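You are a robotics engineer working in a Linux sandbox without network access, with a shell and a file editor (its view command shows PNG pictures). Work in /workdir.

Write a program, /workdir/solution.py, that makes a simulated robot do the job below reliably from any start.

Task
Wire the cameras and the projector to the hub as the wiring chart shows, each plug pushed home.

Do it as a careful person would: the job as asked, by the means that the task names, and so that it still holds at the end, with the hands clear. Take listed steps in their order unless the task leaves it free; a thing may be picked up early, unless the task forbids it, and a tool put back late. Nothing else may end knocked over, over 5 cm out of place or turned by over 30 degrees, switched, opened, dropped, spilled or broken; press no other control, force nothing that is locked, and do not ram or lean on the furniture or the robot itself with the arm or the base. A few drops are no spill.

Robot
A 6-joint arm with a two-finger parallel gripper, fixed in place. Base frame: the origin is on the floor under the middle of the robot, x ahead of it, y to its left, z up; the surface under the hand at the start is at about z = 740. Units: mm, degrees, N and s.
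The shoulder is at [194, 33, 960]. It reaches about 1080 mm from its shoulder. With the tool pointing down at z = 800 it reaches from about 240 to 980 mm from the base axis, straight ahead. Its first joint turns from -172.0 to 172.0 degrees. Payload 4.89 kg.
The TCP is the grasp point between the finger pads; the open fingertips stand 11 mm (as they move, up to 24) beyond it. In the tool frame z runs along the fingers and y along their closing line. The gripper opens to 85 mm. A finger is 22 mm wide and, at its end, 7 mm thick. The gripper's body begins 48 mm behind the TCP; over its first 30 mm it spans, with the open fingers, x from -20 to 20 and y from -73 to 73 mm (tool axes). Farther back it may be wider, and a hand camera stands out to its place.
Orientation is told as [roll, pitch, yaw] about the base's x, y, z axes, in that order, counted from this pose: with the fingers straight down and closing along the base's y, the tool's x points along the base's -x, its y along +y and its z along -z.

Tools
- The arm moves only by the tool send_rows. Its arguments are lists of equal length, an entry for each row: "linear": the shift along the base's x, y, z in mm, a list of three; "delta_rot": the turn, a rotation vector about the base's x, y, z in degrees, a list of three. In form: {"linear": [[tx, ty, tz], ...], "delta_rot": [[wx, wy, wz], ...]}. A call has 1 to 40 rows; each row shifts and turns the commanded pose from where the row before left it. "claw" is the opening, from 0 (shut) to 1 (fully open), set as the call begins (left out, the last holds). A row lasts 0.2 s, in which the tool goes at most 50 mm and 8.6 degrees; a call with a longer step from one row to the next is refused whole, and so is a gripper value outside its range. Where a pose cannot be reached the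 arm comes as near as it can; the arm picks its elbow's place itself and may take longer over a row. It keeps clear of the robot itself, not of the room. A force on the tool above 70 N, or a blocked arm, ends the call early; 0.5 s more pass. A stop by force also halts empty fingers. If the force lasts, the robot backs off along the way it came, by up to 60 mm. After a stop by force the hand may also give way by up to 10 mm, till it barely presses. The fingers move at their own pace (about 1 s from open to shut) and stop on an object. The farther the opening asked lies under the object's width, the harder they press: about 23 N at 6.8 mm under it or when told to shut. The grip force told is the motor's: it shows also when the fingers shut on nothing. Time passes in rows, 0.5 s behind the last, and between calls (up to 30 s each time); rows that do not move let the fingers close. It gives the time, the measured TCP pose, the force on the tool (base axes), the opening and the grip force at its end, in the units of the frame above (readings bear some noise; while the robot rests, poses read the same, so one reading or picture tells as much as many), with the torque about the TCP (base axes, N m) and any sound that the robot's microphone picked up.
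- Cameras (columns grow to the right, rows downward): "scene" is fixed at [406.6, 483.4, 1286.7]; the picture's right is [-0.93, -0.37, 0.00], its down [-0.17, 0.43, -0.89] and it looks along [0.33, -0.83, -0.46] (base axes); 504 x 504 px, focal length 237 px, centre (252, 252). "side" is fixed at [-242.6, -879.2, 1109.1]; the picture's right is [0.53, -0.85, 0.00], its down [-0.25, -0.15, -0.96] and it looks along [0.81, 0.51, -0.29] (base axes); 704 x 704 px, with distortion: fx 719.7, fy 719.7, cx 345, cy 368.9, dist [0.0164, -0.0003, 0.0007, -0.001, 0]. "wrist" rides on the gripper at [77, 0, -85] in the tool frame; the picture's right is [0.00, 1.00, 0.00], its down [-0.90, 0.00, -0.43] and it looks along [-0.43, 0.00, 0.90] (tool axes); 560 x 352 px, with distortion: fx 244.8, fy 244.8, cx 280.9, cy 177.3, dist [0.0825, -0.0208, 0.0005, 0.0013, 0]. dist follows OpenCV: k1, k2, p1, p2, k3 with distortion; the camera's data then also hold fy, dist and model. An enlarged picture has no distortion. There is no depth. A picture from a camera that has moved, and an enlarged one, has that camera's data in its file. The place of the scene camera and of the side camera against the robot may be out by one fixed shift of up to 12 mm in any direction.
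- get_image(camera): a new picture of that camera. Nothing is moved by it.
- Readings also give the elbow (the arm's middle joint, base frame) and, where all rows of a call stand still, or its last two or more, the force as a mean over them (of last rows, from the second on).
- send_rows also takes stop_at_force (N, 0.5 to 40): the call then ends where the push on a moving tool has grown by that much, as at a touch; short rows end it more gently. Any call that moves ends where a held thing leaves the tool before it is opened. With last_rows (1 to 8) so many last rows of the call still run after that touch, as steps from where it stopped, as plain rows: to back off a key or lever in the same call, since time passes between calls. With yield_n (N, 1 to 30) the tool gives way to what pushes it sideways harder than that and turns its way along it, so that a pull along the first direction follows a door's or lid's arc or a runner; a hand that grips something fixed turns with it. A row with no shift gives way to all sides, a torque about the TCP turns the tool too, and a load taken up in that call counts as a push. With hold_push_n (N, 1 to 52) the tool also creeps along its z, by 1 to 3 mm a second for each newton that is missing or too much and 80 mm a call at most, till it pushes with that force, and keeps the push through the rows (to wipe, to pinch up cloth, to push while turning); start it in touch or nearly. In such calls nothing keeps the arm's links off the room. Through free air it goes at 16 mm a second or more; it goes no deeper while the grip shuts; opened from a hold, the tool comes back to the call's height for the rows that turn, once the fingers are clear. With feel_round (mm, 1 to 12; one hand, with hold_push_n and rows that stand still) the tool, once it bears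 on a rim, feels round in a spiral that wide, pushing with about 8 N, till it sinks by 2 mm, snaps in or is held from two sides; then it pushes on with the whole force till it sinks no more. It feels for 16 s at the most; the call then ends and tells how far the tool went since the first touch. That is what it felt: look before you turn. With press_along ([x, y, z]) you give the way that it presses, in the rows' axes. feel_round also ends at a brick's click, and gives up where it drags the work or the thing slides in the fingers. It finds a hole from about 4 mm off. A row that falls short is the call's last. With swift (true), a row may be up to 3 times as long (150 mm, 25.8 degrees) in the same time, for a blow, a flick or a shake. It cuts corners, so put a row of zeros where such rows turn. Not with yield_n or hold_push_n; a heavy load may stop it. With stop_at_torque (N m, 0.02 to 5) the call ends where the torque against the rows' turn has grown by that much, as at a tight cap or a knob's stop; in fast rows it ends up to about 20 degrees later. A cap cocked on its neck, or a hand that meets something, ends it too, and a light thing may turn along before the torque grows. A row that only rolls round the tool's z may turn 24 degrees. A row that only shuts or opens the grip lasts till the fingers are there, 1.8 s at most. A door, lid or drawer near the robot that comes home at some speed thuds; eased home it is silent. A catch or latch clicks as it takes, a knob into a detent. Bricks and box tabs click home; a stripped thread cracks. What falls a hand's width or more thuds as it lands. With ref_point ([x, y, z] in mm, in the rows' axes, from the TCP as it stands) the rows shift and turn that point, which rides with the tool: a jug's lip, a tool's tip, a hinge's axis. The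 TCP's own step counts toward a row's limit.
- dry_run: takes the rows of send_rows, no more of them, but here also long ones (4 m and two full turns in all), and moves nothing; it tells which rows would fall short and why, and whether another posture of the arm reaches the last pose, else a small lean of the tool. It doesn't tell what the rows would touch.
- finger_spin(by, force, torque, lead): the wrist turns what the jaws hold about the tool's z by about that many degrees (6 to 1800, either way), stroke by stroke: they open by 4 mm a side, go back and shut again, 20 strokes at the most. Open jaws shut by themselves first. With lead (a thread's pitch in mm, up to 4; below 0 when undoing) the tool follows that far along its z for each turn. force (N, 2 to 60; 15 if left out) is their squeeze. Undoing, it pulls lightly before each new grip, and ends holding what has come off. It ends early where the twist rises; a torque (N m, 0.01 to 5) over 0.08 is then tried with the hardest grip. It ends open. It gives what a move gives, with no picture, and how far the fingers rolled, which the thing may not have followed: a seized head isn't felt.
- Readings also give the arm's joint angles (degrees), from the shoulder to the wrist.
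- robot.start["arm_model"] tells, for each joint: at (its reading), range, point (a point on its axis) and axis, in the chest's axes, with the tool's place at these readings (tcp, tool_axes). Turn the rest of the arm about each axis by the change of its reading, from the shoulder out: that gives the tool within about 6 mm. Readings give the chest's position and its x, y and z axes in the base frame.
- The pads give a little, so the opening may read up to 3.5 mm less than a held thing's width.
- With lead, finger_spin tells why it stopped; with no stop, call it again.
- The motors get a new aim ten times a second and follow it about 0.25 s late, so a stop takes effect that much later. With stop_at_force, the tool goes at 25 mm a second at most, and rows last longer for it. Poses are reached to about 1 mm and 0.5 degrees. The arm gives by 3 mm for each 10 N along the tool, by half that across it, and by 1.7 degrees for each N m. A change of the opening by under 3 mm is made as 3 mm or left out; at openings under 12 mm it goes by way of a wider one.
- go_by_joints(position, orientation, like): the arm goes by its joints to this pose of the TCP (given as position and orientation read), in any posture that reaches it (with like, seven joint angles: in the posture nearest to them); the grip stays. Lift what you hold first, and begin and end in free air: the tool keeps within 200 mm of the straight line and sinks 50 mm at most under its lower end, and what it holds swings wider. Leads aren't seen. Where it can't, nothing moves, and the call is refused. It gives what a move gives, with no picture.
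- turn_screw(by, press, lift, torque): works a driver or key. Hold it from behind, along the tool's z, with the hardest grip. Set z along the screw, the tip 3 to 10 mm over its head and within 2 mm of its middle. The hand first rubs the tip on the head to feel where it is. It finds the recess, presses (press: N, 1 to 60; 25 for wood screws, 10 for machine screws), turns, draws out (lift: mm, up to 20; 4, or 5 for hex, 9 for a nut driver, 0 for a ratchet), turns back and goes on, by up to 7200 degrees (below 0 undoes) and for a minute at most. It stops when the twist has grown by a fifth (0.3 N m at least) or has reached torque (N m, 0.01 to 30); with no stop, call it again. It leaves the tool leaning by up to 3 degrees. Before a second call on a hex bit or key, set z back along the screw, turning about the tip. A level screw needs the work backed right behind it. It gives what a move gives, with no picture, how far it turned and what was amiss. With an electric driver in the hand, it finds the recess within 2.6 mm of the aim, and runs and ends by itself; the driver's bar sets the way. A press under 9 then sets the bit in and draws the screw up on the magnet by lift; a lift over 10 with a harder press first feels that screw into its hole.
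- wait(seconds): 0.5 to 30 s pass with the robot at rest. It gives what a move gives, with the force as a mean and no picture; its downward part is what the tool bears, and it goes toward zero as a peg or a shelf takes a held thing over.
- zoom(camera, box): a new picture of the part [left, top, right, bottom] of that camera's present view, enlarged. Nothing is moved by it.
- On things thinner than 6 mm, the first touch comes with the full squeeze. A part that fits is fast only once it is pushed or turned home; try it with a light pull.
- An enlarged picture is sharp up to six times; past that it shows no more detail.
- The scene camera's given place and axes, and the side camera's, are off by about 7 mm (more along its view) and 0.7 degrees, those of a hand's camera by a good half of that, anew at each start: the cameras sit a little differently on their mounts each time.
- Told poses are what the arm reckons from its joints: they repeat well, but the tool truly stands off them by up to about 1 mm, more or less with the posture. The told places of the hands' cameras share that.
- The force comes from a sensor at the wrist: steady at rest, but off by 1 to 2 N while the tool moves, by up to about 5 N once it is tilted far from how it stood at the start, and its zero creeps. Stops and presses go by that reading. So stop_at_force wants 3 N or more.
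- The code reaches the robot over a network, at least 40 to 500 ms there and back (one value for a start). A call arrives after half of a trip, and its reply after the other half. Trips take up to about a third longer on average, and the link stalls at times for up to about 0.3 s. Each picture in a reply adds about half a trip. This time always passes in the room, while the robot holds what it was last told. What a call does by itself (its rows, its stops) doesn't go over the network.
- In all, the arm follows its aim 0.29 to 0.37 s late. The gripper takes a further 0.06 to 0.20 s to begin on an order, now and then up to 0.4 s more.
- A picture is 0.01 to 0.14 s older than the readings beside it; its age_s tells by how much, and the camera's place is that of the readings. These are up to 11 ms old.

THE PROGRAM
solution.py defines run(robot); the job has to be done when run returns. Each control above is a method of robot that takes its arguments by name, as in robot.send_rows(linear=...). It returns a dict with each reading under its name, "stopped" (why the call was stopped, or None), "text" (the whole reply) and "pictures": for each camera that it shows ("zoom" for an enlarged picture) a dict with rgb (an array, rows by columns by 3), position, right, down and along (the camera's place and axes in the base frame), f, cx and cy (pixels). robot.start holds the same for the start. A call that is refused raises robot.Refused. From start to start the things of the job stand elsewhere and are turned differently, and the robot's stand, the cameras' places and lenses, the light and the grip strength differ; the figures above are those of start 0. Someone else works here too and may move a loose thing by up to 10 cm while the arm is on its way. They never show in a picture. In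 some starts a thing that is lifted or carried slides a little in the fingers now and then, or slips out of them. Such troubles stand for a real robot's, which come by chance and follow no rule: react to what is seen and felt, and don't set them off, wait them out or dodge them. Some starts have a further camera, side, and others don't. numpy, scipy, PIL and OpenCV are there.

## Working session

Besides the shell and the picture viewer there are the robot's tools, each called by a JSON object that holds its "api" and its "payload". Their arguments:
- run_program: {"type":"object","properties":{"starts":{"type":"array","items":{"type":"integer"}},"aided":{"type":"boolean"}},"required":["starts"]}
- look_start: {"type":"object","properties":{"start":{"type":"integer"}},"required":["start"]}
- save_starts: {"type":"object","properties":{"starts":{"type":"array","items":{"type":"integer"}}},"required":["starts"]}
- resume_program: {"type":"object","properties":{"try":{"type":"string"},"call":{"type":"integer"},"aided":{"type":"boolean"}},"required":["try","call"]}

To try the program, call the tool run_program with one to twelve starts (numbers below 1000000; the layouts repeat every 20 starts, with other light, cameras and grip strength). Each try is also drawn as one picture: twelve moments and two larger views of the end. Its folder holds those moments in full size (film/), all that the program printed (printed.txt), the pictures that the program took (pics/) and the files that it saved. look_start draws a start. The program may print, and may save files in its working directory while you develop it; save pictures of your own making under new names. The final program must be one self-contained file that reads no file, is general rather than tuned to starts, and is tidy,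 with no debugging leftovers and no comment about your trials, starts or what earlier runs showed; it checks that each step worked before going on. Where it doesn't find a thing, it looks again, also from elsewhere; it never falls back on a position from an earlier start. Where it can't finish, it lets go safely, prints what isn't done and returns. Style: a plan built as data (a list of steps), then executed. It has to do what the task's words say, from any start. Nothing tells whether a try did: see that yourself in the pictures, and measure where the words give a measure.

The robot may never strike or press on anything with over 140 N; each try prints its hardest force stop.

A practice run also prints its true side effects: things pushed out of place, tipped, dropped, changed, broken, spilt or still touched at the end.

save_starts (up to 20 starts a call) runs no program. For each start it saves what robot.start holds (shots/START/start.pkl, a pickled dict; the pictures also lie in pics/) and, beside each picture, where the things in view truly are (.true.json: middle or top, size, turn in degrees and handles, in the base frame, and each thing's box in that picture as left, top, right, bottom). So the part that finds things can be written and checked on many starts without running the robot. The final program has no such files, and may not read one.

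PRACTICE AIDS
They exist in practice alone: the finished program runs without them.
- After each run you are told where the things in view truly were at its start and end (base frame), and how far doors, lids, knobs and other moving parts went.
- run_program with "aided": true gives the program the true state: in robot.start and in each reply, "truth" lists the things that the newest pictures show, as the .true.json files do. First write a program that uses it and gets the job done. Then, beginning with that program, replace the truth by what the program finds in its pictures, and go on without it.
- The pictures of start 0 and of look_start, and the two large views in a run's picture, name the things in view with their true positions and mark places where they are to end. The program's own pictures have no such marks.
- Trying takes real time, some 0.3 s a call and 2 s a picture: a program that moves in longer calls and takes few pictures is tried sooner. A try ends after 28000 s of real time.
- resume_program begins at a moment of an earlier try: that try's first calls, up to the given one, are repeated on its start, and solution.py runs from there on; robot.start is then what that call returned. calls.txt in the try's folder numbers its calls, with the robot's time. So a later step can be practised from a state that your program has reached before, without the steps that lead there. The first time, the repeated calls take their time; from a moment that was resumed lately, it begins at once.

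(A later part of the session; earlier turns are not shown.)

```bash
cd /workdir; cat dev/parts/10_head.py dev/parts/20_arm.py dev/parts/80_plan.py dev/parts/65_eyes.py
```

```text
"""Wire the scan rig: plug six leads into the cameras, the projector and the hub.

The hand camera finds the rig, calibrates itself on the sockets and finds the plugs.
A plan of steps is then built from the wiring chart and carried out.
Units are mm, degrees and N; places are in the base frame unless said otherwise.
"""
from collections import namedtuple
from dataclasses import dataclass, replace
from functools import lru_cache, partial
from operator import itemgetter

import cv2
import numpy as np
from scipy import ndimage
from scipy.optimize import least_squares
from scipy.spatial.transform import Rotation

# ---------------------------------------------------------------- the job

# The wiring chart: lead, device socket, hub socket.
CHART = [
    ("blue", "CAMERA A DATA", "HUB DATA A"),
    ("yellow", "CAMERA A SYNC", "HUB SYNC A"),
    ("white", "PROJECTOR VIDEO", "HUB VIDEO"),
    ("red", "PROJECTOR POWER", "HUB POWER"),
    ("green", "CAMERA B DATA", "HUB DATA B"),
    ("purple", "CAMERA B SYNC", "HUB SYNC B"),
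]

# A kind of plug: its body's width and height, its metal tip's length, width and height.
Kind = namedtuple("Kind", "width height tip tip_width tip_height")
DATA, VIDEO = Kind(17, 11, 8.5, 12, 4.5), Kind(20, 12, 8.5, 14, 4.5)
POWER, SYNC = Kind(12, 12, 9, 5.5, 5.5), Kind(11, 11, 14, 3.5, 3.5)
KIND = {"blue": DATA, "green": DATA, "white": VIDEO, "red": POWER, "yellow": SYNC, "purple": SYNC}
BODY, BEVEL, SLEEVE, CORD, CORD_WIDTH = 28.0, 2.4, 9.0, 380.0, 4.0

# The rig as it is built. Rig axes: x into the sockets, y along the rail to the left, z up.
SOCKET_Y = {
    "CAMERA B SYNC": -134, "CAMERA B DATA": -96,
    "HUB SYNC B": 0, "HUB DATA B": 38, "HUB POWER": 76,
    "HUB VIDEO": 114, "HUB SYNC A": 152, "HUB DATA A": 190,
    "PROJECTOR POWER": 288, "PROJECTOR VIDEO": 332,
    "CAMERA A SYNC": 426, "CAMERA A DATA": 464,
}
ENDS = {lead: (device, hub) for lead, device, hub in CHART}
SOCKET_LEAD = {name: lead for lead, ends in ENDS.items() for name in ends}
SOCKET_KIND = {name: KIND[lead] for name, lead in SOCKET_LEAD.items()}
# Housings: right end, left end, depth.
HOUSINGS = [(-153, -77, 56), (-30, 220, 66), (256, 364, 76), (407, 483, 56)]
SOCKET_HEIGHT, HOUSING_HEIGHT = 45.0, 78.0
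RIG_MIDDLE = 165.0
TABLE_Z = 740.0

# ---------------------------------------------------------------- geometry

UP = np.array([0.0, 0.0, 1.0])
TOOL_DOWN = np.diag([-1.0, 1.0, -1.0])


class Trouble(Exception):
    """A step did not work out."""


def wrap(angle):
    return (angle + 180.0) % 360.0 - 180.0


def heading(yaw):
    return np.array([np.cos(np.radians(yaw)), np.sin(np.radians(yaw)), 0.0])


def yaw_of(vector):
    return float(np.degrees(np.arctan2(vector[1], vector[0])))


def unit(vector):
    return vector / max(np.linalg.norm(vector), 1e-9)


def lattice(*spans):
    """All combinations of the values in the spans, as points."""
    return np.stack(np.meshgrid(*spans, indexing="ij"), -1).reshape(-1, len(spans))


def turned(roll, pitch, yaw):
    return Rotation.from_euler("xyz", [roll, pitch, yaw], degrees=True).as_matrix()


class View:
    """A picture with its camera. `mount` corrects the told camera: shift and turn in its own axes."""

    def __init__(self, picture, mount=None):
        self.picture = picture
        self.rgb = np.ascontiguousarray(picture["rgb"])
        self.size = np.array(self.rgb.shape[1::-1])
        self.focal = np.array([picture["f"], picture.get("fy", picture["f"])], float)
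        self.centre = np.array([picture["cx"], picture["cy"]], float) - 0.5
        self.dist = np.array(picture.get("dist", np.zeros(5)), float)
        self.origin = np.array(picture["position"], float)
        self.axes = np.array([picture["right"], picture["down"], picture["along"]], float)
        if mount is not None:
            self.origin = self.origin + mount[:3] @ self.axes
            self.axes = Rotation.from_rotvec(mount[3:], degrees=True).as_matrix() @ self.axes

    def project(self, points):
        """Pixels of points; what lies behind or far beside the camera lands outside the picture."""
        local = (np.asarray(points, float) - self.origin) @ self.axes.T
        depth = np.maximum(local[..., 2], 1e-3)
        x, y = local[..., 0] / depth, local[..., 1] / depth
        k1, k2, p1, p2, k3 = self.dist
        r2 = np.minimum(x * x + y * y, 3.0)
        gain = 1 + r2 * (k1 + r2 * (k2 + r2 * k3))
        x, y = np.clip(x, -9, 9), np.clip(y, -9, 9)
        u = x * gain + 2 * p1 * x * y + p2 * (r2 + 2 * x * x)
        v = y * gain + 2 * p2 * x * y + p1 * (r2 + 2 * y * y)
        return np.stack([u, v], -1) * self.focal + self.centre

    def rays(self, pixels):
        flat = ((np.asarray(pixels, float) - self.centre) / self.focal).reshape(-1, 1, 2)
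        flat = cv2.undistortPoints(flat, np.eye(3), self.dist).reshape(-1, 2)
        return np.c_[flat, np.ones(len(flat))] @ self.axes

    def on_plane(self, pixels, point, normal=UP):
        rays = self.rays(pixels)
        return self.origin + rays * ((point - self.origin) @ normal / (rays @ normal))[:, None]

    def sample(self, image, points, how=cv2.INTER_LINEAR):
        """The values of an image of this view at a grid of points; 0 outside the picture."""
        pixels = self.project(points).astype(np.float32)
        return cv2.remap(image, pixels[..., 0], pixels[..., 1], how)

    def free_of_hand(self):
        """1 where the open hand does not show in a picture of the hand camera, else 0."""
        u, v = np.meshgrid(*((np.arange(n) - c) / f for n, c, f in zip(self.size, self.centre, self.focal)))
        side = np.abs(u)
        finger = (v > 0.13) & (side > 0.33) & (v > 0.85 * (side - 0.45))
        return (~(finger | (v > 0.62))).astype(np.float32)


@dataclass
class Rig:
    """Where the rig stands: the hub's rightmost socket and the way into the sockets."""
    origin: np.ndarray
    yaw: float

    @property
    def axes(self):
        return turned(0, 0, self.yaw)

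    @property
    def table(self):
        return self.origin[2] - SOCKET_HEIGHT

    def to_base(self, points):
        return self.origin + np.asarray(points, float) @ self.axes.T

    def from_base(self, points):
        return (np.asarray(points, float) - self.origin) @ self.axes

    def above_table(self, x, y, height):
        return self.to_base([x, y, height - SOCKET_HEIGHT])

    def socket(self, name):
        return self.to_base([0, SOCKET_Y[name], 0])


# ---------------------------------------------------------------- the arm

# A pose of the tool. The yaw is not wrapped, so that it tells how far the wrist is wound.
# At no roll and pitch the fingers point down and the camera looks along the yaw.
Pose = namedtuple("Pose", "position yaw pitch roll", defaults=(0.0, 0.0))
NEUTRAL = Pose(np.zeros(3), 0.0)

# How far the arm stretches from shoulder to wrist, and where the wrist is from the TCP.
ARM_LENGTH, WRIST_BACK, WRIST_UP = 811.0, 100.0, 242.0
FINGER_REACH = 24.0
FULL_OPENING = 85.0
TRAVEL, CARRY, CREEP = 45.0, 20.0, 3.0  # mm in a row


def tool_axes(pose):
    return turned(pose.roll, pose.pitch, pose.yaw) @ TOOL_DOWN


class Arm:
    """Moves the tool to poses and takes pictures with the hand camera."""

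    def __init__(self, robot):
        self.robot = robot
        self.reply = robot.start
        self.mount = np.zeros(6)
        model = robot.start["arm_model"]
        chest = np.array(robot.start["chest position"], float)
        self.pivot = chest + model["point"][0]
        self.offset = float((np.array(model["tcp"]) - model["point"][0]) @ model["axis"][1])
        self.wrist_range = model["range"][-1]
        self.aim = self.pose

    @property
    def pose(self):
        """The measured pose."""
        roll, pitch, yaw = self.reply["orientation"]
        winding = self.reply["joint angles"][0] - self.reply["joint angles"][-1]
        return Pose(np.array(self.reply["position"], float), winding + wrap(yaw - winding), pitch, roll)

    @property
    def force(self):
        return np.array(self.reply["contact_force"], float)

    @property
    def opening(self):
        return self.reply["grip_width"]

    def wound(self, position, yaw):
        """The nearest yaw that the wrist can take at that place."""
        out = (position - self.pivot)[:2]
        shoulder = yaw_of(out) - np.degrees(np.arcsin(min(1.0, self.offset / np.linalg.norm(out))))
        low, high = self.wrist_range
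        return float(shoulder - np.clip(wrap(shoulder - yaw), low + 4, high - 4))

    def within_reach(self, pose):
        """The pose, drawn in as far as is needed for the arm to get there."""
        wrist = pose.position - WRIST_UP * tool_axes(pose)[:, 2] - self.pivot
        reach = np.hypot(np.sqrt(max(ARM_LENGTH ** 2 - wrist[2] ** 2, 0.0)) + WRIST_BACK, self.offset)
        excess = max(0.0, 1 - reach / np.linalg.norm(wrist[:2]))
        return pose._replace(position=pose.position - excess * wrist * [1, 1, 0])

    def move(self, *poses, step=TRAVEL, opening=None, guard=None):
        """Goes through the poses. Returns False if it was stopped, as by a push of `guard` N."""
        rows, last = [], self.aim
        for pose in poses:
            start, end = (np.r_[p.position, p.yaw, p.pitch, p.roll] for p in (last, pose))
            turn = np.abs(end - start)[3:].sum() / (8.0 if step >= TRAVEL else 5.0)
            count = int(np.ceil(max(np.linalg.norm((end - start)[:3]) / step, turn, 1)))
            rows += [Pose(row[:3], *row[3:]) for row in np.linspace(start, end, count + 1)[1:]]
            last = pose
        options = {}
        if opening is not None:
            options["claw"] = float(np.clip(opening / FULL_OPENING, 0, 1))
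        if guard is not None:
            options["stop_at_force"] = guard
        for first in range(0, len(rows), 40):
            chunk = [self.aim] + rows[first:first + 40]
            pairs = list(zip(chunk, chunk[1:]))
            turns = [Rotation.from_matrix(tool_axes(b) @ tool_axes(a).T) for a, b in pairs]
            self.reply = self.robot.send_rows(
                linear=[(b.position - a.position).tolist() for a, b in pairs],
                delta_rot=[turn.as_rotvec(degrees=True).tolist() for turn in turns], **options)
            goal, pose = chunk[-1], self.pose
            short = np.linalg.norm(pose.position - goal.position) > 16 or abs(pose.yaw - goal.yaw) > 4
            failed = short or self.reply["stopped"]
            # The robot counts the next rows from where it got to.
            self.aim = pose if failed or "out of reach" in self.reply["text"] else goal
            if failed:
                return False
        return True

    def go(self, *poses, **options):
        """A move that has to get there."""
        if not self.move(*poses, **options):
            raise Trouble(self.reply["stopped"] or "the arm fell short")

    def shifted(self, shift):
        return self.aim._replace(position=self.aim.position + shift)

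    def settle(self, pose, run_up):
        """Comes to a pose by a short run-up, and takes out what the arm misses it by when it comes that way."""
        aim = pose
        for _ in range(3):
            self.go(aim._replace(position=aim.position - run_up), aim, step=CREEP)
            self.rest()
            miss = pose.position - self.pose.position
            if np.linalg.norm(np.cross(miss, run_up)) < 0.35 * np.linalg.norm(run_up):
                break
            aim = aim._replace(position=aim.position + np.clip(miss, -2, 2))

    def rest(self):
        self.reply = self.robot.wait(seconds=0.5)

    def pause(self):
        """Comes to rest in free air. The next moves count from where the tool stands, so errors do not add up."""
        self.rest()
        self.aim = self.pose

    def grip(self, opening):
        """Opens or shuts the fingers and waits for them."""
        self.move(self.aim, opening=opening)
        self.rest()

    def look(self, box=None):
        """A picture of the hand camera, or of a part of it. An overexposed one is taken again."""
        def glare(picture):
            return np.mean(picture["rgb"][..., 1] >= 253)

        pictures = []
        while len(pictures) < 5 and all(glare(picture) > 0.15 for picture in pictures):
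            if box is None:
                pictures.append(self.robot.get_image(camera="wrist")["pictures"]["wrist"])
            else:
                pictures.append(self.robot.zoom(camera="wrist", box=[round(edge) for edge in box])["pictures"]["zoom"])
        return View(min(pictures, key=glare), self.mount)

    def look_at(self, point, width):
        """An enlarged picture, `width` mm across, of a point in sight of the hand camera."""
        start = self.robot.start
        before, now = turned(*start["orientation"]) @ TOOL_DOWN, tool_axes(self.pose)
        camera = View(start["pictures"]["wrist"], self.mount)
        as_at_start = np.array(start["position"]) + before @ now.T @ (point - self.pose.position)
        depth = (as_at_start - camera.origin) @ camera.axes[2]
        half = np.clip(camera.focal[0] * width / depth, camera.size[0] / 6, camera.size[0]) / 2
        half = half * camera.size / camera.size[0]
        middle = np.clip(camera.project(as_at_start), half, camera.size - half)
        return self.look([*(middle - half), *(middle + half)])


# ---------------------------------------------------------------- the plan

Step = namedtuple("Step", "action sockets", defaults=((),))


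def build_plan():
    """The steps of the job.

    A lead that is plugged in at both ends lies in a loop over the table in front of its sockets, so the leads
    under that loop have to be gone before. Yellow and green each lie under the other's loop: yellow is first
    taken away by its hub end, and finished once green is done.
    """
    camera_end, hub_end = ENDS["yellow"]
    order = [ENDS["red"], ENDS["white"], (hub_end,), ENDS["purple"], ENDS["green"], (camera_end,), ENDS["blue"]]
    return [Step(Bench.find_rig),
            *(Step(Bench.connect, sockets) for sockets in order),
            Step(Bench.confirm, tuple(reversed(SOCKET_Y))),
            Step(Bench.withdraw)]


def run(robot):
    bench = Bench(robot)
    for step in build_plan():
        bench.attempt(step.action, bench, *step.sockets)
        if bench.rig is None:
            break
    if bench.unconfirmed:
        print("Not done: no plug was seen to be home in " + ", ".join(bench.unconfirmed))
    else:
        print("Done: all twelve plugs are home.")


# ---------------------------------------------------------------- looking at the work

OVERVIEW_BOX = [120, 5, 440, 206]
OVERVIEW_YS = (-50, 190, 430)
FLY_HEIGHT = 150.0
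AJAR = 32.0  # the opening for close looks


class Scout:
    """Takes the hand camera about the rig, and tells where the leads are."""

    def __init__(self, arm, rig):
        self.arm, self.rig = arm, rig
        self.filled = {}  # for each socket with a plug in it, that plug's roll
        self.table = None
        self.table_colour = None
        self.backdrop = None

    def seated(self, name, out=0.0):
        """The plug of a socket, standing out of it by so much."""
        front = self.rig.to_base([-out, SOCKET_Y[name], 0])
        return Plug(SOCKET_LEAD[name], front, self.rig.yaw, 0.0, self.filled.get(name, 0.0))

    def fly(self, pose, opening):
        """Takes the empty hand up, across and down to a pose."""
        arm, level = self.arm, self.rig.table + FLY_HEIGHT
        start = arm.shifted(UP * max(0.0, level - arm.aim.position[2]))
        end = pose._replace(position=pose.position + UP * max(0.0, level - pose.position[2]))
        arm.go(*map(arm.within_reach, (start, end, pose)), opening=opening)
        arm.pause()

    def sight(self, view):
        """The view with the labels of its pixels, in which only loose things count as leads."""
        labels = label_pixels(view, table_colour(view))
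        if self.backdrop is not None:
            pixels = np.argwhere(np.isin(labels, [LABEL["white"], LABEL["yellow"]]))
            if len(pixels):
                behind = self.table.values_at(self.backdrop, view.on_plane(pixels[:, ::-1], self.rig.table * UP))
                labels[tuple(pixels[labels[tuple(pixels.T)] == behind].T)] = OTHER
        for name in self.filled:
            corners = self.seated(name).to_base(lattice([-BODY - 3, 3], [-13, 13], [-7, 7]))
            cv2.fillConvexPoly(labels, hull_of(view, corners).astype(np.int32), OTHER)
        return view, labels

    def survey(self, aside=0.0):
        """Maps the table in front of the rig; `aside` shifts the points of view along the rail."""
        arm, views = self.arm, []
        here = self.rig.from_base(arm.aim.position)[1]
        for y in OVERVIEW_YS[::1 if here < OVERVIEW_YS[1] else -1]:
            position = self.rig.above_table(-120, y + aside, 330)
            self.fly(Pose(position, arm.wound(position, self.rig.yaw), 8.0), FULL_OPENING)
            views.append(arm.look(OVERVIEW_BOX))
        self.table_colour = np.median([table_colour(view) for view in views], axis=0)
        if self.backdrop is None:
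            self.table = TableMap(self.rig, [self.sight(view) for view in views])
            self.backdrop = self.table.backdrop()
        self.table = TableMap(self.rig, [self.sight(view) for view in views])

    def from_above(self, point, yaw):
        """A sight from straight over a point of the table."""
        position = np.r_[(point + 70 * heading(yaw))[:2], self.rig.table + 140]
        self.fly(Pose(position, yaw), AJAR)
        return self.sight(self.arm.look_at(point, 150.0))

    def inspect(self, rough):
        """Looks at a loose plug from above and from behind. Returns it, or None, and both sights."""
        arm, rig = self.arm, self.rig
        yaw = arm.wound(rough.middle, rough.yaw)
        sights = [self.from_above(rough.middle, yaw)]
        near = TableMap(rig, sights).plugs(rough.lead)
        if not near:
            return None, sights
        rough = min(near, key=lambda plug: np.linalg.norm(plug.middle - rough.middle))
        hover = Pose(rough.middle - 10 * heading(yaw) + 105 * UP, yaw)
        while clearance(rig, hover, AJAR) < 8 and hover.position[2] < arm.aim.position[2]:
            hover = hover._replace(position=hover.position + 5 * UP)
        arm.go(hover._replace(position=np.r_[hover.position[:2], arm.aim.position[2]]), hover)
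        arm.pause()
        sights.append(self.sight(arm.look_at(rough.middle, 120.0)))
        cues = [label_cue(view, labels, rough.lead) for view, labels in sights]
        toward_camera = sights[0][0].origin - rough.middle
        plug, share = None, 0.55
        for rise, roll in lattice([0, 7, 15, 25, 36], [0, 90, 35, -35]):
            guess = replace(rough, front=rough.front + toward_camera * rise / toward_camera[2], roll=rough.roll + roll)
            plug, share = max((plug, share), fit_plug(cues, guess, [5, 5, 4, 10, 8, 12]), key=itemgetter(1))
            if share > 0.9:
                break
        return plug and self.settled(plug), sights

    def settled(self, plug):
        """The plug, set exactly on the table if it lies there as nearly as can be told."""
        lying = lying_plug(self.rig, plug.lead, plug.middle, plug.yaw, 90.0 * plug.on_edge)
        if abs(plug.pitch) < 3.5 and abs(plug.tilt) < 6 and plug.middle[2] < lying.middle[2] + 1.6:
            plug = replace(lying, roll=lying.roll if plug.is_flat else plug.roll)
        return plug if plug.is_flat else replace(plug, roll=wrap(4 * plug.roll) / 4)

    def in_hand(self, held):
        """Looks at the held plug. Returns it as it now sits in the fingers, and the view."""
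        pose = self.arm.pose
        expected = held.carried(NEUTRAL, pose)
        view = self.arm.look_at(expected.to_base([-5, 0, 0]), 96.0)
        cues = [colour_cue(view, held.lead, plug_ends), shade_cue(view)]
        doubt = [2.0, 0.4, 0.7, 1.0, 6.0, 1.0 if held.is_flat else 4.0]
        plug, share = fit_plug(cues, expected, doubt)
        tipped, tipped_share = fit_plug(cues, expected.nudged([0, 0, 0, 0, -14, 0]), doubt)
        if tipped_share > share + 0.04:
            plug, share = tipped, tipped_share
        if share < 0.7 or np.linalg.norm(plug.front - expected.front) > 4 or abs(plug.pitch - expected.pitch) > 10:
            raise Trouble("the plug has slid in the fingers")
        return plug.carried(pose, NEUTRAL), view

    def gap(self, name):
        """How far the plug stands out of its socket, or None if it is not there."""
        arm, rig = self.arm, self.rig
        for back, aside, height in ((20, 0, 125), (0, 20, 135), (35, -20, 135)):
            position = rig.above_table(-back, SOCKET_Y[name] + aside, height)
            self.fly(Pose(position, arm.wound(position, rig.yaw)), 60.0)
            view = arm.look_at(self.seated(name).middle, 80.0)
            labels = label_pixels(view, self.table_colour)
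            cue = colour_cue(view, SOCKET_LEAD[name], plug_outline)
            for out in (1.5, 6.0, 11.0):
                guess = self.seated(name, out)
                plug, share = fit_plug([cue], guess, [4, 1, 0.1, 2, 1, 1 if guess.is_flat else 15])
                top = plug.to_base(lattice(np.linspace(-22, -6, 9), [-3, 0, 3], [plug.kind.height / 2]))[:, None]
                if share > 0.7 and np.mean(view.sample(labels, top, cv2.INTER_NEAREST) == LABEL[plug.lead]) > 0.5:
                    return -rig.from_base(plug.front)[0]
        return None
```

```bash
cd /workdir; cat dev/parts/40_leads.py dev/parts/50_hand.py dev/parts/60_survey.py
```

```text
# ---------------------------------------------------------------- seeing the leads

UNSEEN, TABLE, OTHER = 0, 1, 2
LABEL = {lead: index + 3 for index, lead in enumerate(KIND)}
# Hues of the leads once the table's colour is divided out.
HUES = {"red": (-25, 17), "yellow": (20, 65), "green": (95, 165), "blue": (205, 250), "purple": (260, 320)}
# Directions round the four rounded corners of a plug's body.
RIM = np.array([heading(corner + turn)[:2] for corner in (0, 90, 180, 270) for turn in (0, 30, 60, 90)])


def table_colour(view):
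    """The colour of the table in a picture that shows mostly table."""
    pixels = view.rgb[::4, ::4].reshape(-1, 3).astype(np.float32) + 1
    blueness = pixels[:, 2] / pixels[:, 0]
    likely = (blueness > 1.03) & (blueness < 1.7) & (pixels[:, 1] > 0.6 * np.percentile(pixels[:, 1], 90))
    return np.median(pixels[likely] if likely.mean() > 0.05 else pixels, axis=0)


def label_pixels(view, table):
    """Tells for each pixel whether it shows the table, whose colour is given, one of the leads or something else."""
    colour = cv2.GaussianBlur(view.rgb.astype(np.float32), (0, 0), 0.8) / table.astype(np.float32)
    hue, saturation, value = cv2.split(cv2.cvtColor(colour, cv2.COLOR_RGB2HSV))
    chroma = saturation * value
    labels = np.full(hue.shape, OTHER, np.uint8)
    labels[(value > 0.42) & ((saturation < 0.1) | ((chroma < 0.2) & (np.abs(hue - 205) < 40)))] = TABLE
    for lead, (low, high) in HUES.items():
        least = 0.38 if lead in ("red", "yellow") else 0.22
        labels[((hue - low) % 360 < high - low) & (saturation > least) & (chroma > 0.2)] = LABEL[lead]
    warm = np.isin(labels, [LABEL["red"], LABEL["yellow"]]).astype(np.uint8)
    beside_warm = cv2.dilate(warm, square(5)) > 0
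    pale = (hue > 5) & (hue < 60) & (saturation > 0.09) & (saturation <= 0.38) & (value > 0.6)
    labels[pale & ~beside_warm] = LABEL["white"]
    return labels


@dataclass
class Plug:
    """A plug's pose: the middle of its body's front, and its turn. Its x axis points along the tip."""
    lead: str
    front: np.ndarray
    yaw: float
    pitch: float = 0.0
    roll: float = 0.0

    @property
    def kind(self):
        return KIND[self.lead]

    @property
    def axes(self):
        return turned(self.roll, self.pitch, self.yaw)

    @property
    def middle(self):
        return self.to_base([-BODY / 2, 0, 0])

    @property
    def is_flat(self):
        """Whether it has a flat tip. The others are round, and may lie and go in at any roll."""
        return self.kind.width > self.kind.height

    @property
    def on_edge(self):
        return self.is_flat and abs(wrap(2 * self.roll)) > 90

    @property
    def tilt(self):
        """How far a flat plug is rolled from lying on one of its four sides."""
        return wrap(4 * self.roll) / 4 if self.is_flat else 0.0

    def to_base(self, points):
        return self.front + np.asarray(points, float) @ self.axes.T

    def nudged(self, change):
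        """Shifted (forward, left, up) and turned (yaw, pitch, roll) about its middle."""
        moved = replace(self, yaw=self.yaw + change[3], pitch=self.pitch + change[4], roll=self.roll + change[5])
        middle = self.middle + turned(0, 0, self.yaw) @ change[:3]
        return replace(moved, front=middle + moved.axes[:, 0] * BODY / 2)

    def carried(self, before, after):
        """Where it is when the tool that holds it goes from one pose to another."""
        turn = tool_axes(after) @ tool_axes(before).T
        roll, pitch, yaw = Rotation.from_matrix(turn @ self.axes).as_euler("xyz", degrees=True)
        return Plug(self.lead, after.position + turn @ (self.front - before.position), yaw, pitch, roll)


def pose_for(held, goal, yaw):
    """The tool's pose, with a yaw near the one given, that brings a plug held as at NEUTRAL to a goal."""
    turn = goal.axes @ held.axes.T
    roll, pitch, tool_yaw = Rotation.from_matrix(turn).as_euler("xyz", degrees=True)
    return Pose(goal.front - turn @ held.front, yaw + wrap(tool_yaw - yaw), pitch, roll)


def plug_section(kind, x, inset):
    """Points round a plug's body at a place along it, in the plug's axes."""
    corner = np.repeat([[1, 1], [-1, 1], [-1, -1], [1, -1]], 4, axis=0)
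    half = np.array([kind.width, kind.height]) / 2 - inset
    return np.c_[np.full(16, x), corner * (half - 2.2) + 2.2 * RIM]


def plug_solids(kind):
    """Corner points of a plug's body and of the sleeve behind it, in the plug's axes."""
    body = [plug_section(kind, x, inset) for x, inset in ((0, 0.7), (-0.7, 0), (BEVEL - BODY, 0), (-BODY, 1.8))]
    sleeve = [np.c_[np.full(16, x), radius * RIM] for x, radius in ((-BODY, 4.0), (-BODY - SLEEVE, 2.8))]
    return np.vstack(body), np.vstack(sleeve)


def hull_of(view, points):
    return cv2.convexHull(view.project(points).astype(np.float32))


def shares(length):
    """Shares of an edge of that length, a little under 1 mm apart."""
    count = int(np.ceil(length / 0.9))
    return (np.arange(count) + 0.5) / max(count, 1)


def plug_outline(view, plug):
    """Points of the plug (in its axes) that lie on its outline in the view, and their outward normals."""
    solids = plug_solids(plug.kind)
    hulls = [hull_of(view, plug.to_base(solid)) for solid in solids]
    points, normals = [], []
    for solid, other in zip(solids, hulls[::-1]):
        pixels = view.project(plug.to_base(solid))
        order = cv2.convexHull(pixels.astype(np.float32), returnPoints=False).ravel()
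        for a, b in zip(order, np.roll(order, -1)):
            along = pixels[b] - pixels[a]
            normal = np.array([along[1], -along[0]]) / max(np.linalg.norm(along), 1e-6)
            normal *= np.sign(normal @ (pixels[a] - pixels.mean(0)))
            for share in shares(np.linalg.norm(solid[b] - solid[a])):
                point, pixel = solid[a] + share * (solid[b] - solid[a]), pixels[a] + share * along
                covered = cv2.pointPolygonTest(other, tuple(pixel + 2 * normal), False) >= 0
                if point[0] > 0.3 - BODY - SLEEVE and not covered:
                    points.append(point)
                    normals.append(normal)
    return np.array(points), np.array(normals)


def plug_ends(view, plug):
    """The part of a plug's outline that the fingers leave in sight."""
    points, normals = plug_outline(view, plug)
    ends = (points[:, 0] > -0.8) | (points[:, 0] < BEVEL + 0.1 - BODY)
    return points[ends], normals[ends]


def plug_crease(view, plug):
    """Points on the crease between a plug's top and the bevel at its rear, and normals toward its front."""
    ring = plug_section(plug.kind, BEVEL - BODY, 0)
    points, normals = [], []
    for start, side in zip(ring, np.roll(ring, -1, axis=0) - ring):
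        if (plug.axes @ np.cross(unit(side), [1, 0, 0]))[2] > 0.5:
            here, along, ahead = view.project(plug.to_base([start, start + side, start + [1, 0, 0]]))
            along, ahead = unit(along - here), ahead - here
            for share in shares(np.linalg.norm(side)):
                points.append(start + share * side)
                normals.append(unit(ahead - along * (ahead @ along)))
    return np.array(points), np.array(normals)


# What a plug is fitted to: a view, an image of it, and a function that gives edges across which the image falls.
Cue = namedtuple("Cue", "view image edges")


def label_cue(view, labels, lead):
    """The outline against where the lead's colour shows."""
    return Cue(view, labels == LABEL[lead], plug_outline)


def colour_cue(view, lead, edges):
    """Edges against how vividly the lead's colour shows, so that it stands out from its own dim reflection."""
    vivid = view.rgb[..., 0] if lead == "white" else np.ptp(view.rgb, axis=2)
    return Cue(view, np.log(vivid + 25.0) / np.log(4), edges)


def shade_cue(view):
    """The crease against brightness: in the hand the bevel is lit and the top shaded. This shows the pitch."""
    return Cue(view, np.log(view.rgb.mean(2) + 10.0) / np.log(1.5), plug_crease)


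def fit_plug(cues, guess, doubt):
    """Fits a plug's edges to the cues. `doubt` tells how far the guess may be out, in the terms of Plug.nudged.

    Returns the plug and the share of its edges that was found.
    """
    images = [cv2.GaussianBlur(cue.image.astype(np.float32), (0, 0), 1.2) for cue in cues]
    values, share = np.zeros(7), 0.0
    for reach in (5.0, 3.0, 1.8, 1.2, 1.2):
        plug, matches, total = guess.nudged(values), [], 0
        for (view, _, edges_of), image in zip(cues, images):
            points, normals = edges_of(view, plug)
            scale = view.focal[0] / ((plug.middle - view.origin) @ view.axes[2])
            steps = np.arange(-reach, reach + 0.01, 0.05)
            pixels = view.project(plug.to_base(points))
            lines = (pixels[:, None] + scale * steps[:, None] * normals[:, None]).astype(np.float32)
            level = cv2.remap(image, lines[..., 0], lines[..., 1], cv2.INTER_LINEAR, borderMode=cv2.BORDER_REPLICATE)
            falls, steps = level[:, :-10] - level[:, 10:], steps[5:-5]
            best = (falls * (1 - 0.5 * np.abs(steps) / reach)).argmax(1)
            found = falls[np.arange(len(best)), best] > 0.12
            edges = pixels + scale * steps[best][:, None] * normals
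            matches.append((view, points[found], normals[found], edges[found], scale))
            total += len(points)

        def misses(trial):
            moved = guess.nudged(trial)
            return np.concatenate([((view.project(moved.to_base(points)) - edges) * normals).sum(1) / scale + trial[6]
                                   for view, points, normals, edges, scale in matches])

        def cost(trial):
            miss = misses(trial) / (0.25 * reach)
            return np.r_[0.5 * np.sign(miss) * np.sqrt(np.log1p(miss ** 2)), trial / np.r_[doubt, 0.2]]

        values = least_squares(cost, values, diff_step=None, max_nfev=12, x_scale=np.r_[doubt, 0.2]).x
        share = float((np.abs(misses(values)) < 0.5).sum() / max(total, 1))
    return guess.nudged(values), share


def square(size):
    return np.ones((size, size), np.uint8)


class TableMap:
    """Labels of the table top seen from above, at 1 mm a cell, in the rig's axes."""

    CORNER, SHAPE, HEIGHT = np.array([-400.0, -330.0]), (400, 1020), 5.0

    def __init__(self, rig, sights):
        self.rig = rig
        self.places = self.place_of(np.stack(np.indices(self.SHAPE), -1))
        self.labels = np.full(self.SHAPE, UNSEEN, np.uint8)
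        nearest = np.full(self.SHAPE, np.inf)
        for view, labels in sights:
            seen = view.sample(labels, self.places, cv2.INTER_NEAREST)
            distance = np.where(seen != UNSEEN, np.linalg.norm(self.places - view.origin, axis=-1), np.inf)
            self.labels = np.where(distance < nearest, seen, self.labels)
            nearest = np.minimum(distance, nearest)

    def place_of(self, cells):
        flat = self.CORNER + cells
        return self.rig.to_base(np.concatenate([flat, np.full_like(flat[..., :1], self.HEIGHT - SOCKET_HEIGHT)], -1))

    def values_at(self, image, points):
        """The values of an image of this map under the points; beyond the map, those at its rim."""
        cells = np.round(self.rig.from_base(points)[..., :2] - self.CORNER).astype(int)
        cells = np.clip(cells, 0, np.array(self.SHAPE) - 1)
        return image[cells[..., 0], cells[..., 1]]

    def backdrop(self):
        """The labels of what only looks like a lead: the pale floor, and a strip of tape across the table."""
        bare = self.labels == TABLE
        front, right = (int(np.argmax(count > 0.5 * count.max())) + 3 for count in (bare.sum(1), bare.sum(0)))
        backdrop = np.full(self.SHAPE, LABEL["white"], np.uint8)
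        backdrop[front:, right:] = UNSEEN
        broad = cv2.morphologyEx(self.mask("yellow"), cv2.MORPH_OPEN, square(7))
        backdrop[front:, ndimage.maximum_filter1d(broad.sum(0), 9) > 150] = LABEL["yellow"]
        return backdrop

    def mask(self, lead):
        return cv2.morphologyEx((self.labels == LABEL[lead]).astype(np.uint8), cv2.MORPH_CLOSE, square(3))

    def room(self, lead):
        """For each cell, how far it is to the nearest thing other than this lead, or to the work area's rim."""
        own = cv2.dilate(self.mask(lead), square(7)) > 0
        things = cv2.morphologyEx((self.labels != TABLE).astype(np.uint8), cv2.MORPH_OPEN, square(3)) > 0
        x, y = np.moveaxis(self.rig.from_base(self.places)[..., :2], -1, 0)
        free = (own | ~things) & (x < -50) & (y < HOUSINGS[-1][1] + 95)
        return ndimage.distance_transform_edt(np.pad(free, 1))[1:-1, 1:-1]

    def cord(self, lead):
        """Points along the middle of a lead's cord, a few mm apart, and the way it runs at each."""
        mask = self.mask(lead)
        depth = cv2.GaussianBlur(cv2.distanceTransform(mask, cv2.DIST_L2, 5), (0, 0), 1.0)
        ridge = (depth > 0.8) & (depth > ndimage.maximum_filter(depth, 3) - 0.25)
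        cells = np.argwhere(ridge & (ndimage.maximum_filter(depth, 7) < 3.4))
        cells = cells[np.unique(cells // 4, axis=0, return_index=True)[1]]
        down, across = np.gradient(cv2.GaussianBlur(mask.astype(np.float32), (0, 0), 1.5))
        double = cv2.GaussianBlur(np.dstack([across ** 2 - down ** 2, -2 * down * across]), (0, 0), 4.0)[tuple(cells.T)]
        return self.place_of(cells), self.rig.yaw + np.degrees(np.arctan2(double[:, 1], double[:, 0])) / 2

    def plugs(self, lead):
        """What looks like a loose plug of a lead, the best match first."""
        mask = self.mask(lead)
        blobs, _ = ndimage.label(cv2.distanceTransform(mask, cv2.DIST_L2, 5) > 3.8)
        padded = np.pad(mask.astype(np.float32), 45)
        found = []
        for rows, columns in ndimage.find_objects(blobs):
            window = padded[rows.start:rows.stop + 90, columns.start:columns.stop + 90]
            for roll, yaw, pattern in plug_patterns(KIND[lead]):
                match = cv2.matchTemplate(window, pattern, cv2.TM_CCORR)
                for cell in np.argwhere((match > 0.6) & (match == ndimage.maximum_filter(match, 15))):
                    found.append((float(match[tuple(cell)]), cell + [rows.start - 5, columns.start - 5], roll, yaw))
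        plugs = []
        for _, cell, roll, yaw in sorted(found, key=lambda entry: -entry[0]):
            middle = self.place_of(cell)
            apart = [np.abs((middle - plug.to_base([-18, 0, 0])) @ plug.axes)[:2] for plug in plugs]
            if all(along > 28 or aside > 9 for along, aside in apart):
                plugs.append(lying_plug(self.rig, lead, middle, self.rig.yaw + yaw, roll))
        return plugs


def follow(points, yaws, start, way):
    """Follows a cord from a start, straight on at crossings. Yields (length gone, point, way on)."""
    length = 0.0
    while len(points) and length < CORD:
        steps = (points - start)[:, :2]
        distance = np.linalg.norm(steps, axis=1)
        turn = np.abs(wrap(np.degrees(np.arctan2(steps[:, 1], steps[:, 0])) - way))
        slant = wrap(2 * (yaws - way)) / 2
        cost = np.where((distance > 6) & (distance < 40) & (turn < 55), distance + 0.4 * (turn + np.abs(slant)), np.inf)
        best = cost.argmin()
        if cost[best] > 60:
            return
        length, start, way = length + distance[best], points[best], way + slant[best]
        yield length, start, way


def lying_plug(rig, lead, middle, yaw, roll=0.0):
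    height = KIND[lead].width if roll else KIND[lead].height
    return Plug(lead, np.r_[middle[:2], rig.table + height / 2] + heading(yaw) * BODY / 2, yaw, 0.0, roll)


@lru_cache(maxsize=None)
def plug_patterns(kind):
    """Weights that add up to 1 over the mask of a plug lying flat or on its edge, for each way it may point."""
    x, y = np.meshgrid(np.arange(-40, 41), np.arange(-40, 41), indexing="ij")
    patterns = []
    for roll, width in {0.0: kind.width, 90.0: kind.height}.items():
        if roll and kind.width == kind.height:
            continue
        for yaw in np.arange(0, 360, 6.0):
            along = x * heading(yaw)[0] + y * heading(yaw)[1]
            aside = np.abs(y * heading(yaw)[0] - x * heading(yaw)[1])
            body = (np.abs(along) < BODY / 2) & (aside < width / 2)
            tail = (along <= -BODY / 2) & (along > -BODY / 2 - 20) & (aside < 2.2)
            flanks = (np.abs(along) < BODY / 2) & (aside > width / 2 + 1.5) & (aside < width / 2 + 5)
            neck = (along < -BODY / 2 - 2) & (along > -BODY / 2 - 12) & (aside > 5) & (aside < width / 2 + 3)
            ahead = (along > BODY / 2 + 2) & (along < BODY / 2 + 18) & (aside < width / 2)
            if kind == VIDEO:
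                ahead &= (along > BODY / 2 + kind.tip + 2) | (aside > kind.tip_width / 2 + 1.5)
            parts = ((body, 0.75), (tail, 0.25), (flanks, -0.4), (neck, -0.3), (ahead, -0.3))
            patterns.append((roll, yaw, sum(w * m / m.sum() for m, w in parts).astype(np.float32)))
    return patterns


# ---------------------------------------------------------------- room for the hand

# A way to take hold: the tool's pose, the opening on the way down, the width of what is taken.
Grasp = namedtuple("Grasp", "pose opening width")

PAD_HALF, PAD_THICK = 11.0, 7.0
CHART_X = 85.0


def hand_points(pose, opening):
    """Points over the outside of the hand and its camera."""
    half = opening / 2
    z, thick, wide = np.array([
        (-160, 45, 45), (-102, 37, 50), (-83, 18, 67), (-50, 18, 65), (-22, 14, half + 30), (-9, PAD_HALF, half + 24),
        (16, PAD_HALF, half + 14), (20, PAD_HALF, half + PAD_THICK), (FINGER_REACH, PAD_HALF, half + PAD_THICK)]).T
    points = lattice([-1, 0, 1], np.linspace(-1, 1, 7), np.arange(-160, FINGER_REACH + 1, 4))
    points[:, 0] *= np.interp(points[:, 2], z, thick)
    points[:, 1] *= np.interp(points[:, 2], z, wide)
    fittings = lattice([-53, 66, 82, 98], [-17, 0, 17], [-120, -100, -83])
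    return pose.position + np.vstack([points, fittings]) @ tool_axes(pose).T


def clearance(rig, pose, opening, filled=()):
    """How far the hand stays from the rig, from the chart behind it and from plugs in sockets."""
    boxes = [([0, right, 0], [depth, left, HOUSING_HEIGHT + 4]) for right, left, depth in HOUSINGS]
    boxes.append(([-7, HOUSINGS[0][0] - 30, 0], [CHART_X, HOUSINGS[-1][1] + 30, 13]))
    boxes.append(([CHART_X, HOUSINGS[0][0], 0], [300, HOUSINGS[-1][1], 300]))
    boxes += [([-BODY - SLEEVE, SOCKET_Y[name] - 10, SOCKET_HEIGHT - 6], [0, SOCKET_Y[name] + 10, SOCKET_HEIGHT + 6])
              for name in filled]
    points = rig.from_base(hand_points(pose, opening)) + SOCKET_HEIGHT * UP
    return min(np.linalg.norm(points - np.clip(points, low, high), axis=1).min() for low, high in boxes)


def lowered(rig, pose, opening, height):
    """The pose drawn back along the fingers until they stay at least that high over the table."""
    along = tool_axes(pose)[:, 2]
    lack = max(0.0, rig.table + height - hand_points(pose, opening)[:, 2].min())
    return pose._replace(position=pose.position + along * lack / along[2])


def crowding(sights, grasp):
    """The share of the fingers' way down that every sight shows taken up by one and the same lead."""
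    aside = np.arange(grasp.width / 2 + 1.5, grasp.opening / 2 + PAD_THICK + 0.6, 1.0)
    points = lattice(np.arange(-PAD_HALF, PAD_HALF + 1), np.r_[-aside, aside], FINGER_REACH - np.arange(1, 45, 1.5))
    points = grasp.pose.position + points @ tool_axes(grasp.pose).T
    seen = np.array([view.sample(labels, points[:, None], cv2.INTER_NEAREST) for view, labels in sights])
    return float(((seen[0] > OTHER) & (seen == seen[0]).all(0)).mean())


def plug_grasps(rig, plug, yaw, lean):
    """Yields ways to take a plug by its sides with the hand leaning back by so much, the best first."""
    pose = Pose(None, yaw, float(np.clip(plug.pitch - lean, -25, 25)), float(np.clip(plug.tilt, -25, 25)))
    width, depth = plug.kind[:2][::-1 if plug.on_edge else 1]
    askew = np.radians(abs(plug.tilt - pose.roll))
    width = width * np.cos(askew) + depth * np.sin(askew)
    for height, back, play in lattice([0.7, 4.8 if plug.is_flat else 3.0], [17.5, 20.5, 24], [10, 5]):
        position = plug.to_base([-back, 0, 0]) - tool_axes(pose)[:, 2] * (FINGER_REACH - depth / 2)
        yield Grasp(lowered(rig, pose._replace(position=position), width + play, height), width + play, width)


def cord_grasp(rig, point, yaw):
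    return Grasp(Pose(np.r_[point[:2], rig.table + FINGER_REACH], yaw), 14.0, CORD_WIDTH)


def under_fingers(table, lead, grasp):
    """How wide this lead's cord shows between the fingers, and the share of their place that other leads take."""
    half = grasp.opening / 2 + PAD_THICK + 1
    local = lattice(np.arange(-PAD_HALF - 1, PAD_HALF + 2), np.arange(-half, half + 1), [0])
    labels = table.values_at(table.labels, grasp.pose.position + local @ tool_axes(grasp.pose).T)
    wanted = (labels == LABEL[lead]) & (np.abs(local[:, 1]) < grasp.opening / 2 - 1)
    return wanted.sum() / (2 * PAD_HALF + 3), float(((labels > OTHER) & ~wanted).mean())


def cord_crowding(table, lead, grasp):
    width, share = under_fingers(table, lead, grasp)
    return share if 2.0 < width < 7.6 else 1.0


def raised_to_cord(table, lead, grasp, camera):
    """The grasp at the cord's height, which shows in how wide the cord looks from a camera straight above it."""
    height = (camera[2] - table.rig.table) * (1 - CORD_WIDTH / under_fingers(table, lead, grasp)[0])
    lift = height - 25.0 if height > 35.0 else 0.0
    return grasp._replace(pose=grasp.pose._replace(position=grasp.pose.position + lift * UP))


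# ---------------------------------------------------------------- finding the rig

SAFE_Z = TABLE_Z + 190.0
LOOKOUT_Z = TABLE_Z + 330.0

# Views of the sockets: along the rail, then the tool's distance, side step and height, its turn, pitch and roll.
SOCKET_VIEWS = [
    (95, 70, 0, 110, 0, -35, 0),
    (95, 45, 25, 100, -30, -30, 0),
    (95, 45, -25, 100, 30, -30, 0),
    (95, 70, 0, 80, 0, -5, 0),
    (95, 50, 0, 110, 0, -25, 20),
    (95, 50, 0, 110, 0, -25, -20),
    (-70, 60, 0, 135, 0, -30, 0),
    (240, 60, 0, 135, 0, -30, 0),
    (390, 60, 0, 145, 0, -30, 0),
]


def lookout(arm, position, yaw):
    """Looks down from high over a place; returns the view with its usable pixels."""
    position = np.r_[position[:2], LOOKOUT_Z]
    arm.go(arm.shifted(UP * max(0.0, LOOKOUT_Z - arm.aim.position[2])),
           *arc(arm, Pose(position, arm.wound(position, yaw))), opening=FULL_OPENING)
    view = arm.look()
    return view, view.free_of_hand()


def arc(arm, goal):
    """Poses that lead to the goal round the robot's foot instead of over it."""
    start, end = ((pose.position - arm.pivot)[:2] for pose in (arm.aim, goal))
    count = int(abs(yaw_of(end) - yaw_of(start)) // 25) + 1
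    poses = []
    for share in np.arange(1, count) / count:
        radius = np.interp(share, [0, 1], [np.linalg.norm(start), np.linalg.norm(end)])
        way = heading(np.interp(share, [0, 1], [yaw_of(start), yaw_of(end)]))
        position = np.r_[(arm.pivot + radius * way)[:2], goal.position[2]]
        poses.append(Pose(position, np.interp(share, [0, 1], [arm.aim.yaw, goal.yaw])))
    return poses + [goal]


def view_sockets(arm, rig, along, back, aside, height, turn, pitch, roll):
    position = rig.above_table(-back, along + aside, height)
    arm.go(Pose(position, arm.wound(position, rig.yaw + turn), pitch, roll))
    arm.grip(FULL_OPENING)
    return arm.look_at(rig.to_base([0, along, 0]), 200.0).picture


def rig_guesses(arm):
    """Yields rough places of the rig: from the fixed camera first, then from looks all round."""
    scene = View(arm.robot.start["pictures"]["scene"])
    yield spot_rig([(scene, np.ones(scene.rgb.shape[:2], np.float32))])[0]
    ahead = yaw_of(arm.aim.position - arm.pivot)
    for turn in (0, 40, -40, 80, -80):
        way = float(np.clip(ahead + turn, -130, 130))
        rig, score = spot_rig([lookout(arm, arm.pivot + 520 * heading(way), way)])
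        if score > 0.35:
            yield rig


def locate_rig(arm):
    """Finds the rig, and calibrates the hand camera on its sockets."""
    for guess in rig_guesses(arm):
        looks = [lookout(arm, guess.to_base([-110, RIG_MIDDLE + side, 0]), guess.yaw) for side in (130, -130)]
        rig, score = spot_rig(looks)
        if score < 0.35:
            continue
        position = rig.above_table(-90, 95, 140)
        arm.go(Pose(np.r_[position[:2], LOOKOUT_Z], arm.wound(position, rig.yaw)))
        arm.go(Pose(position, arm.aim.yaw, -32))
        view = arm.look_at(rig.to_base([20, 95, 0]), 360.0)
        rig, score = lock_on_hub(view, rig)
        if score < 0.4:
            continue
        pictures = [view_sockets(arm, rig, *where) for where in SOCKET_VIEWS]
        try:
            for count, reach in ((3, 9.0), (len(pictures), 7.0), (len(pictures), 2.0)):
                rig, arm.mount, seen = fit_rig(pictures[:count], rig, arm.mount, reach)
        except Trouble:
            seen = []
        if len(seen) >= 16 and len(set(seen)) >= 9:
            arm.go(Pose(np.r_[arm.aim.position[:2], SAFE_Z], arm.aim.yaw))
            return rig
        arm.mount = np.zeros(6)
    raise Trouble("the rig was not found")
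```

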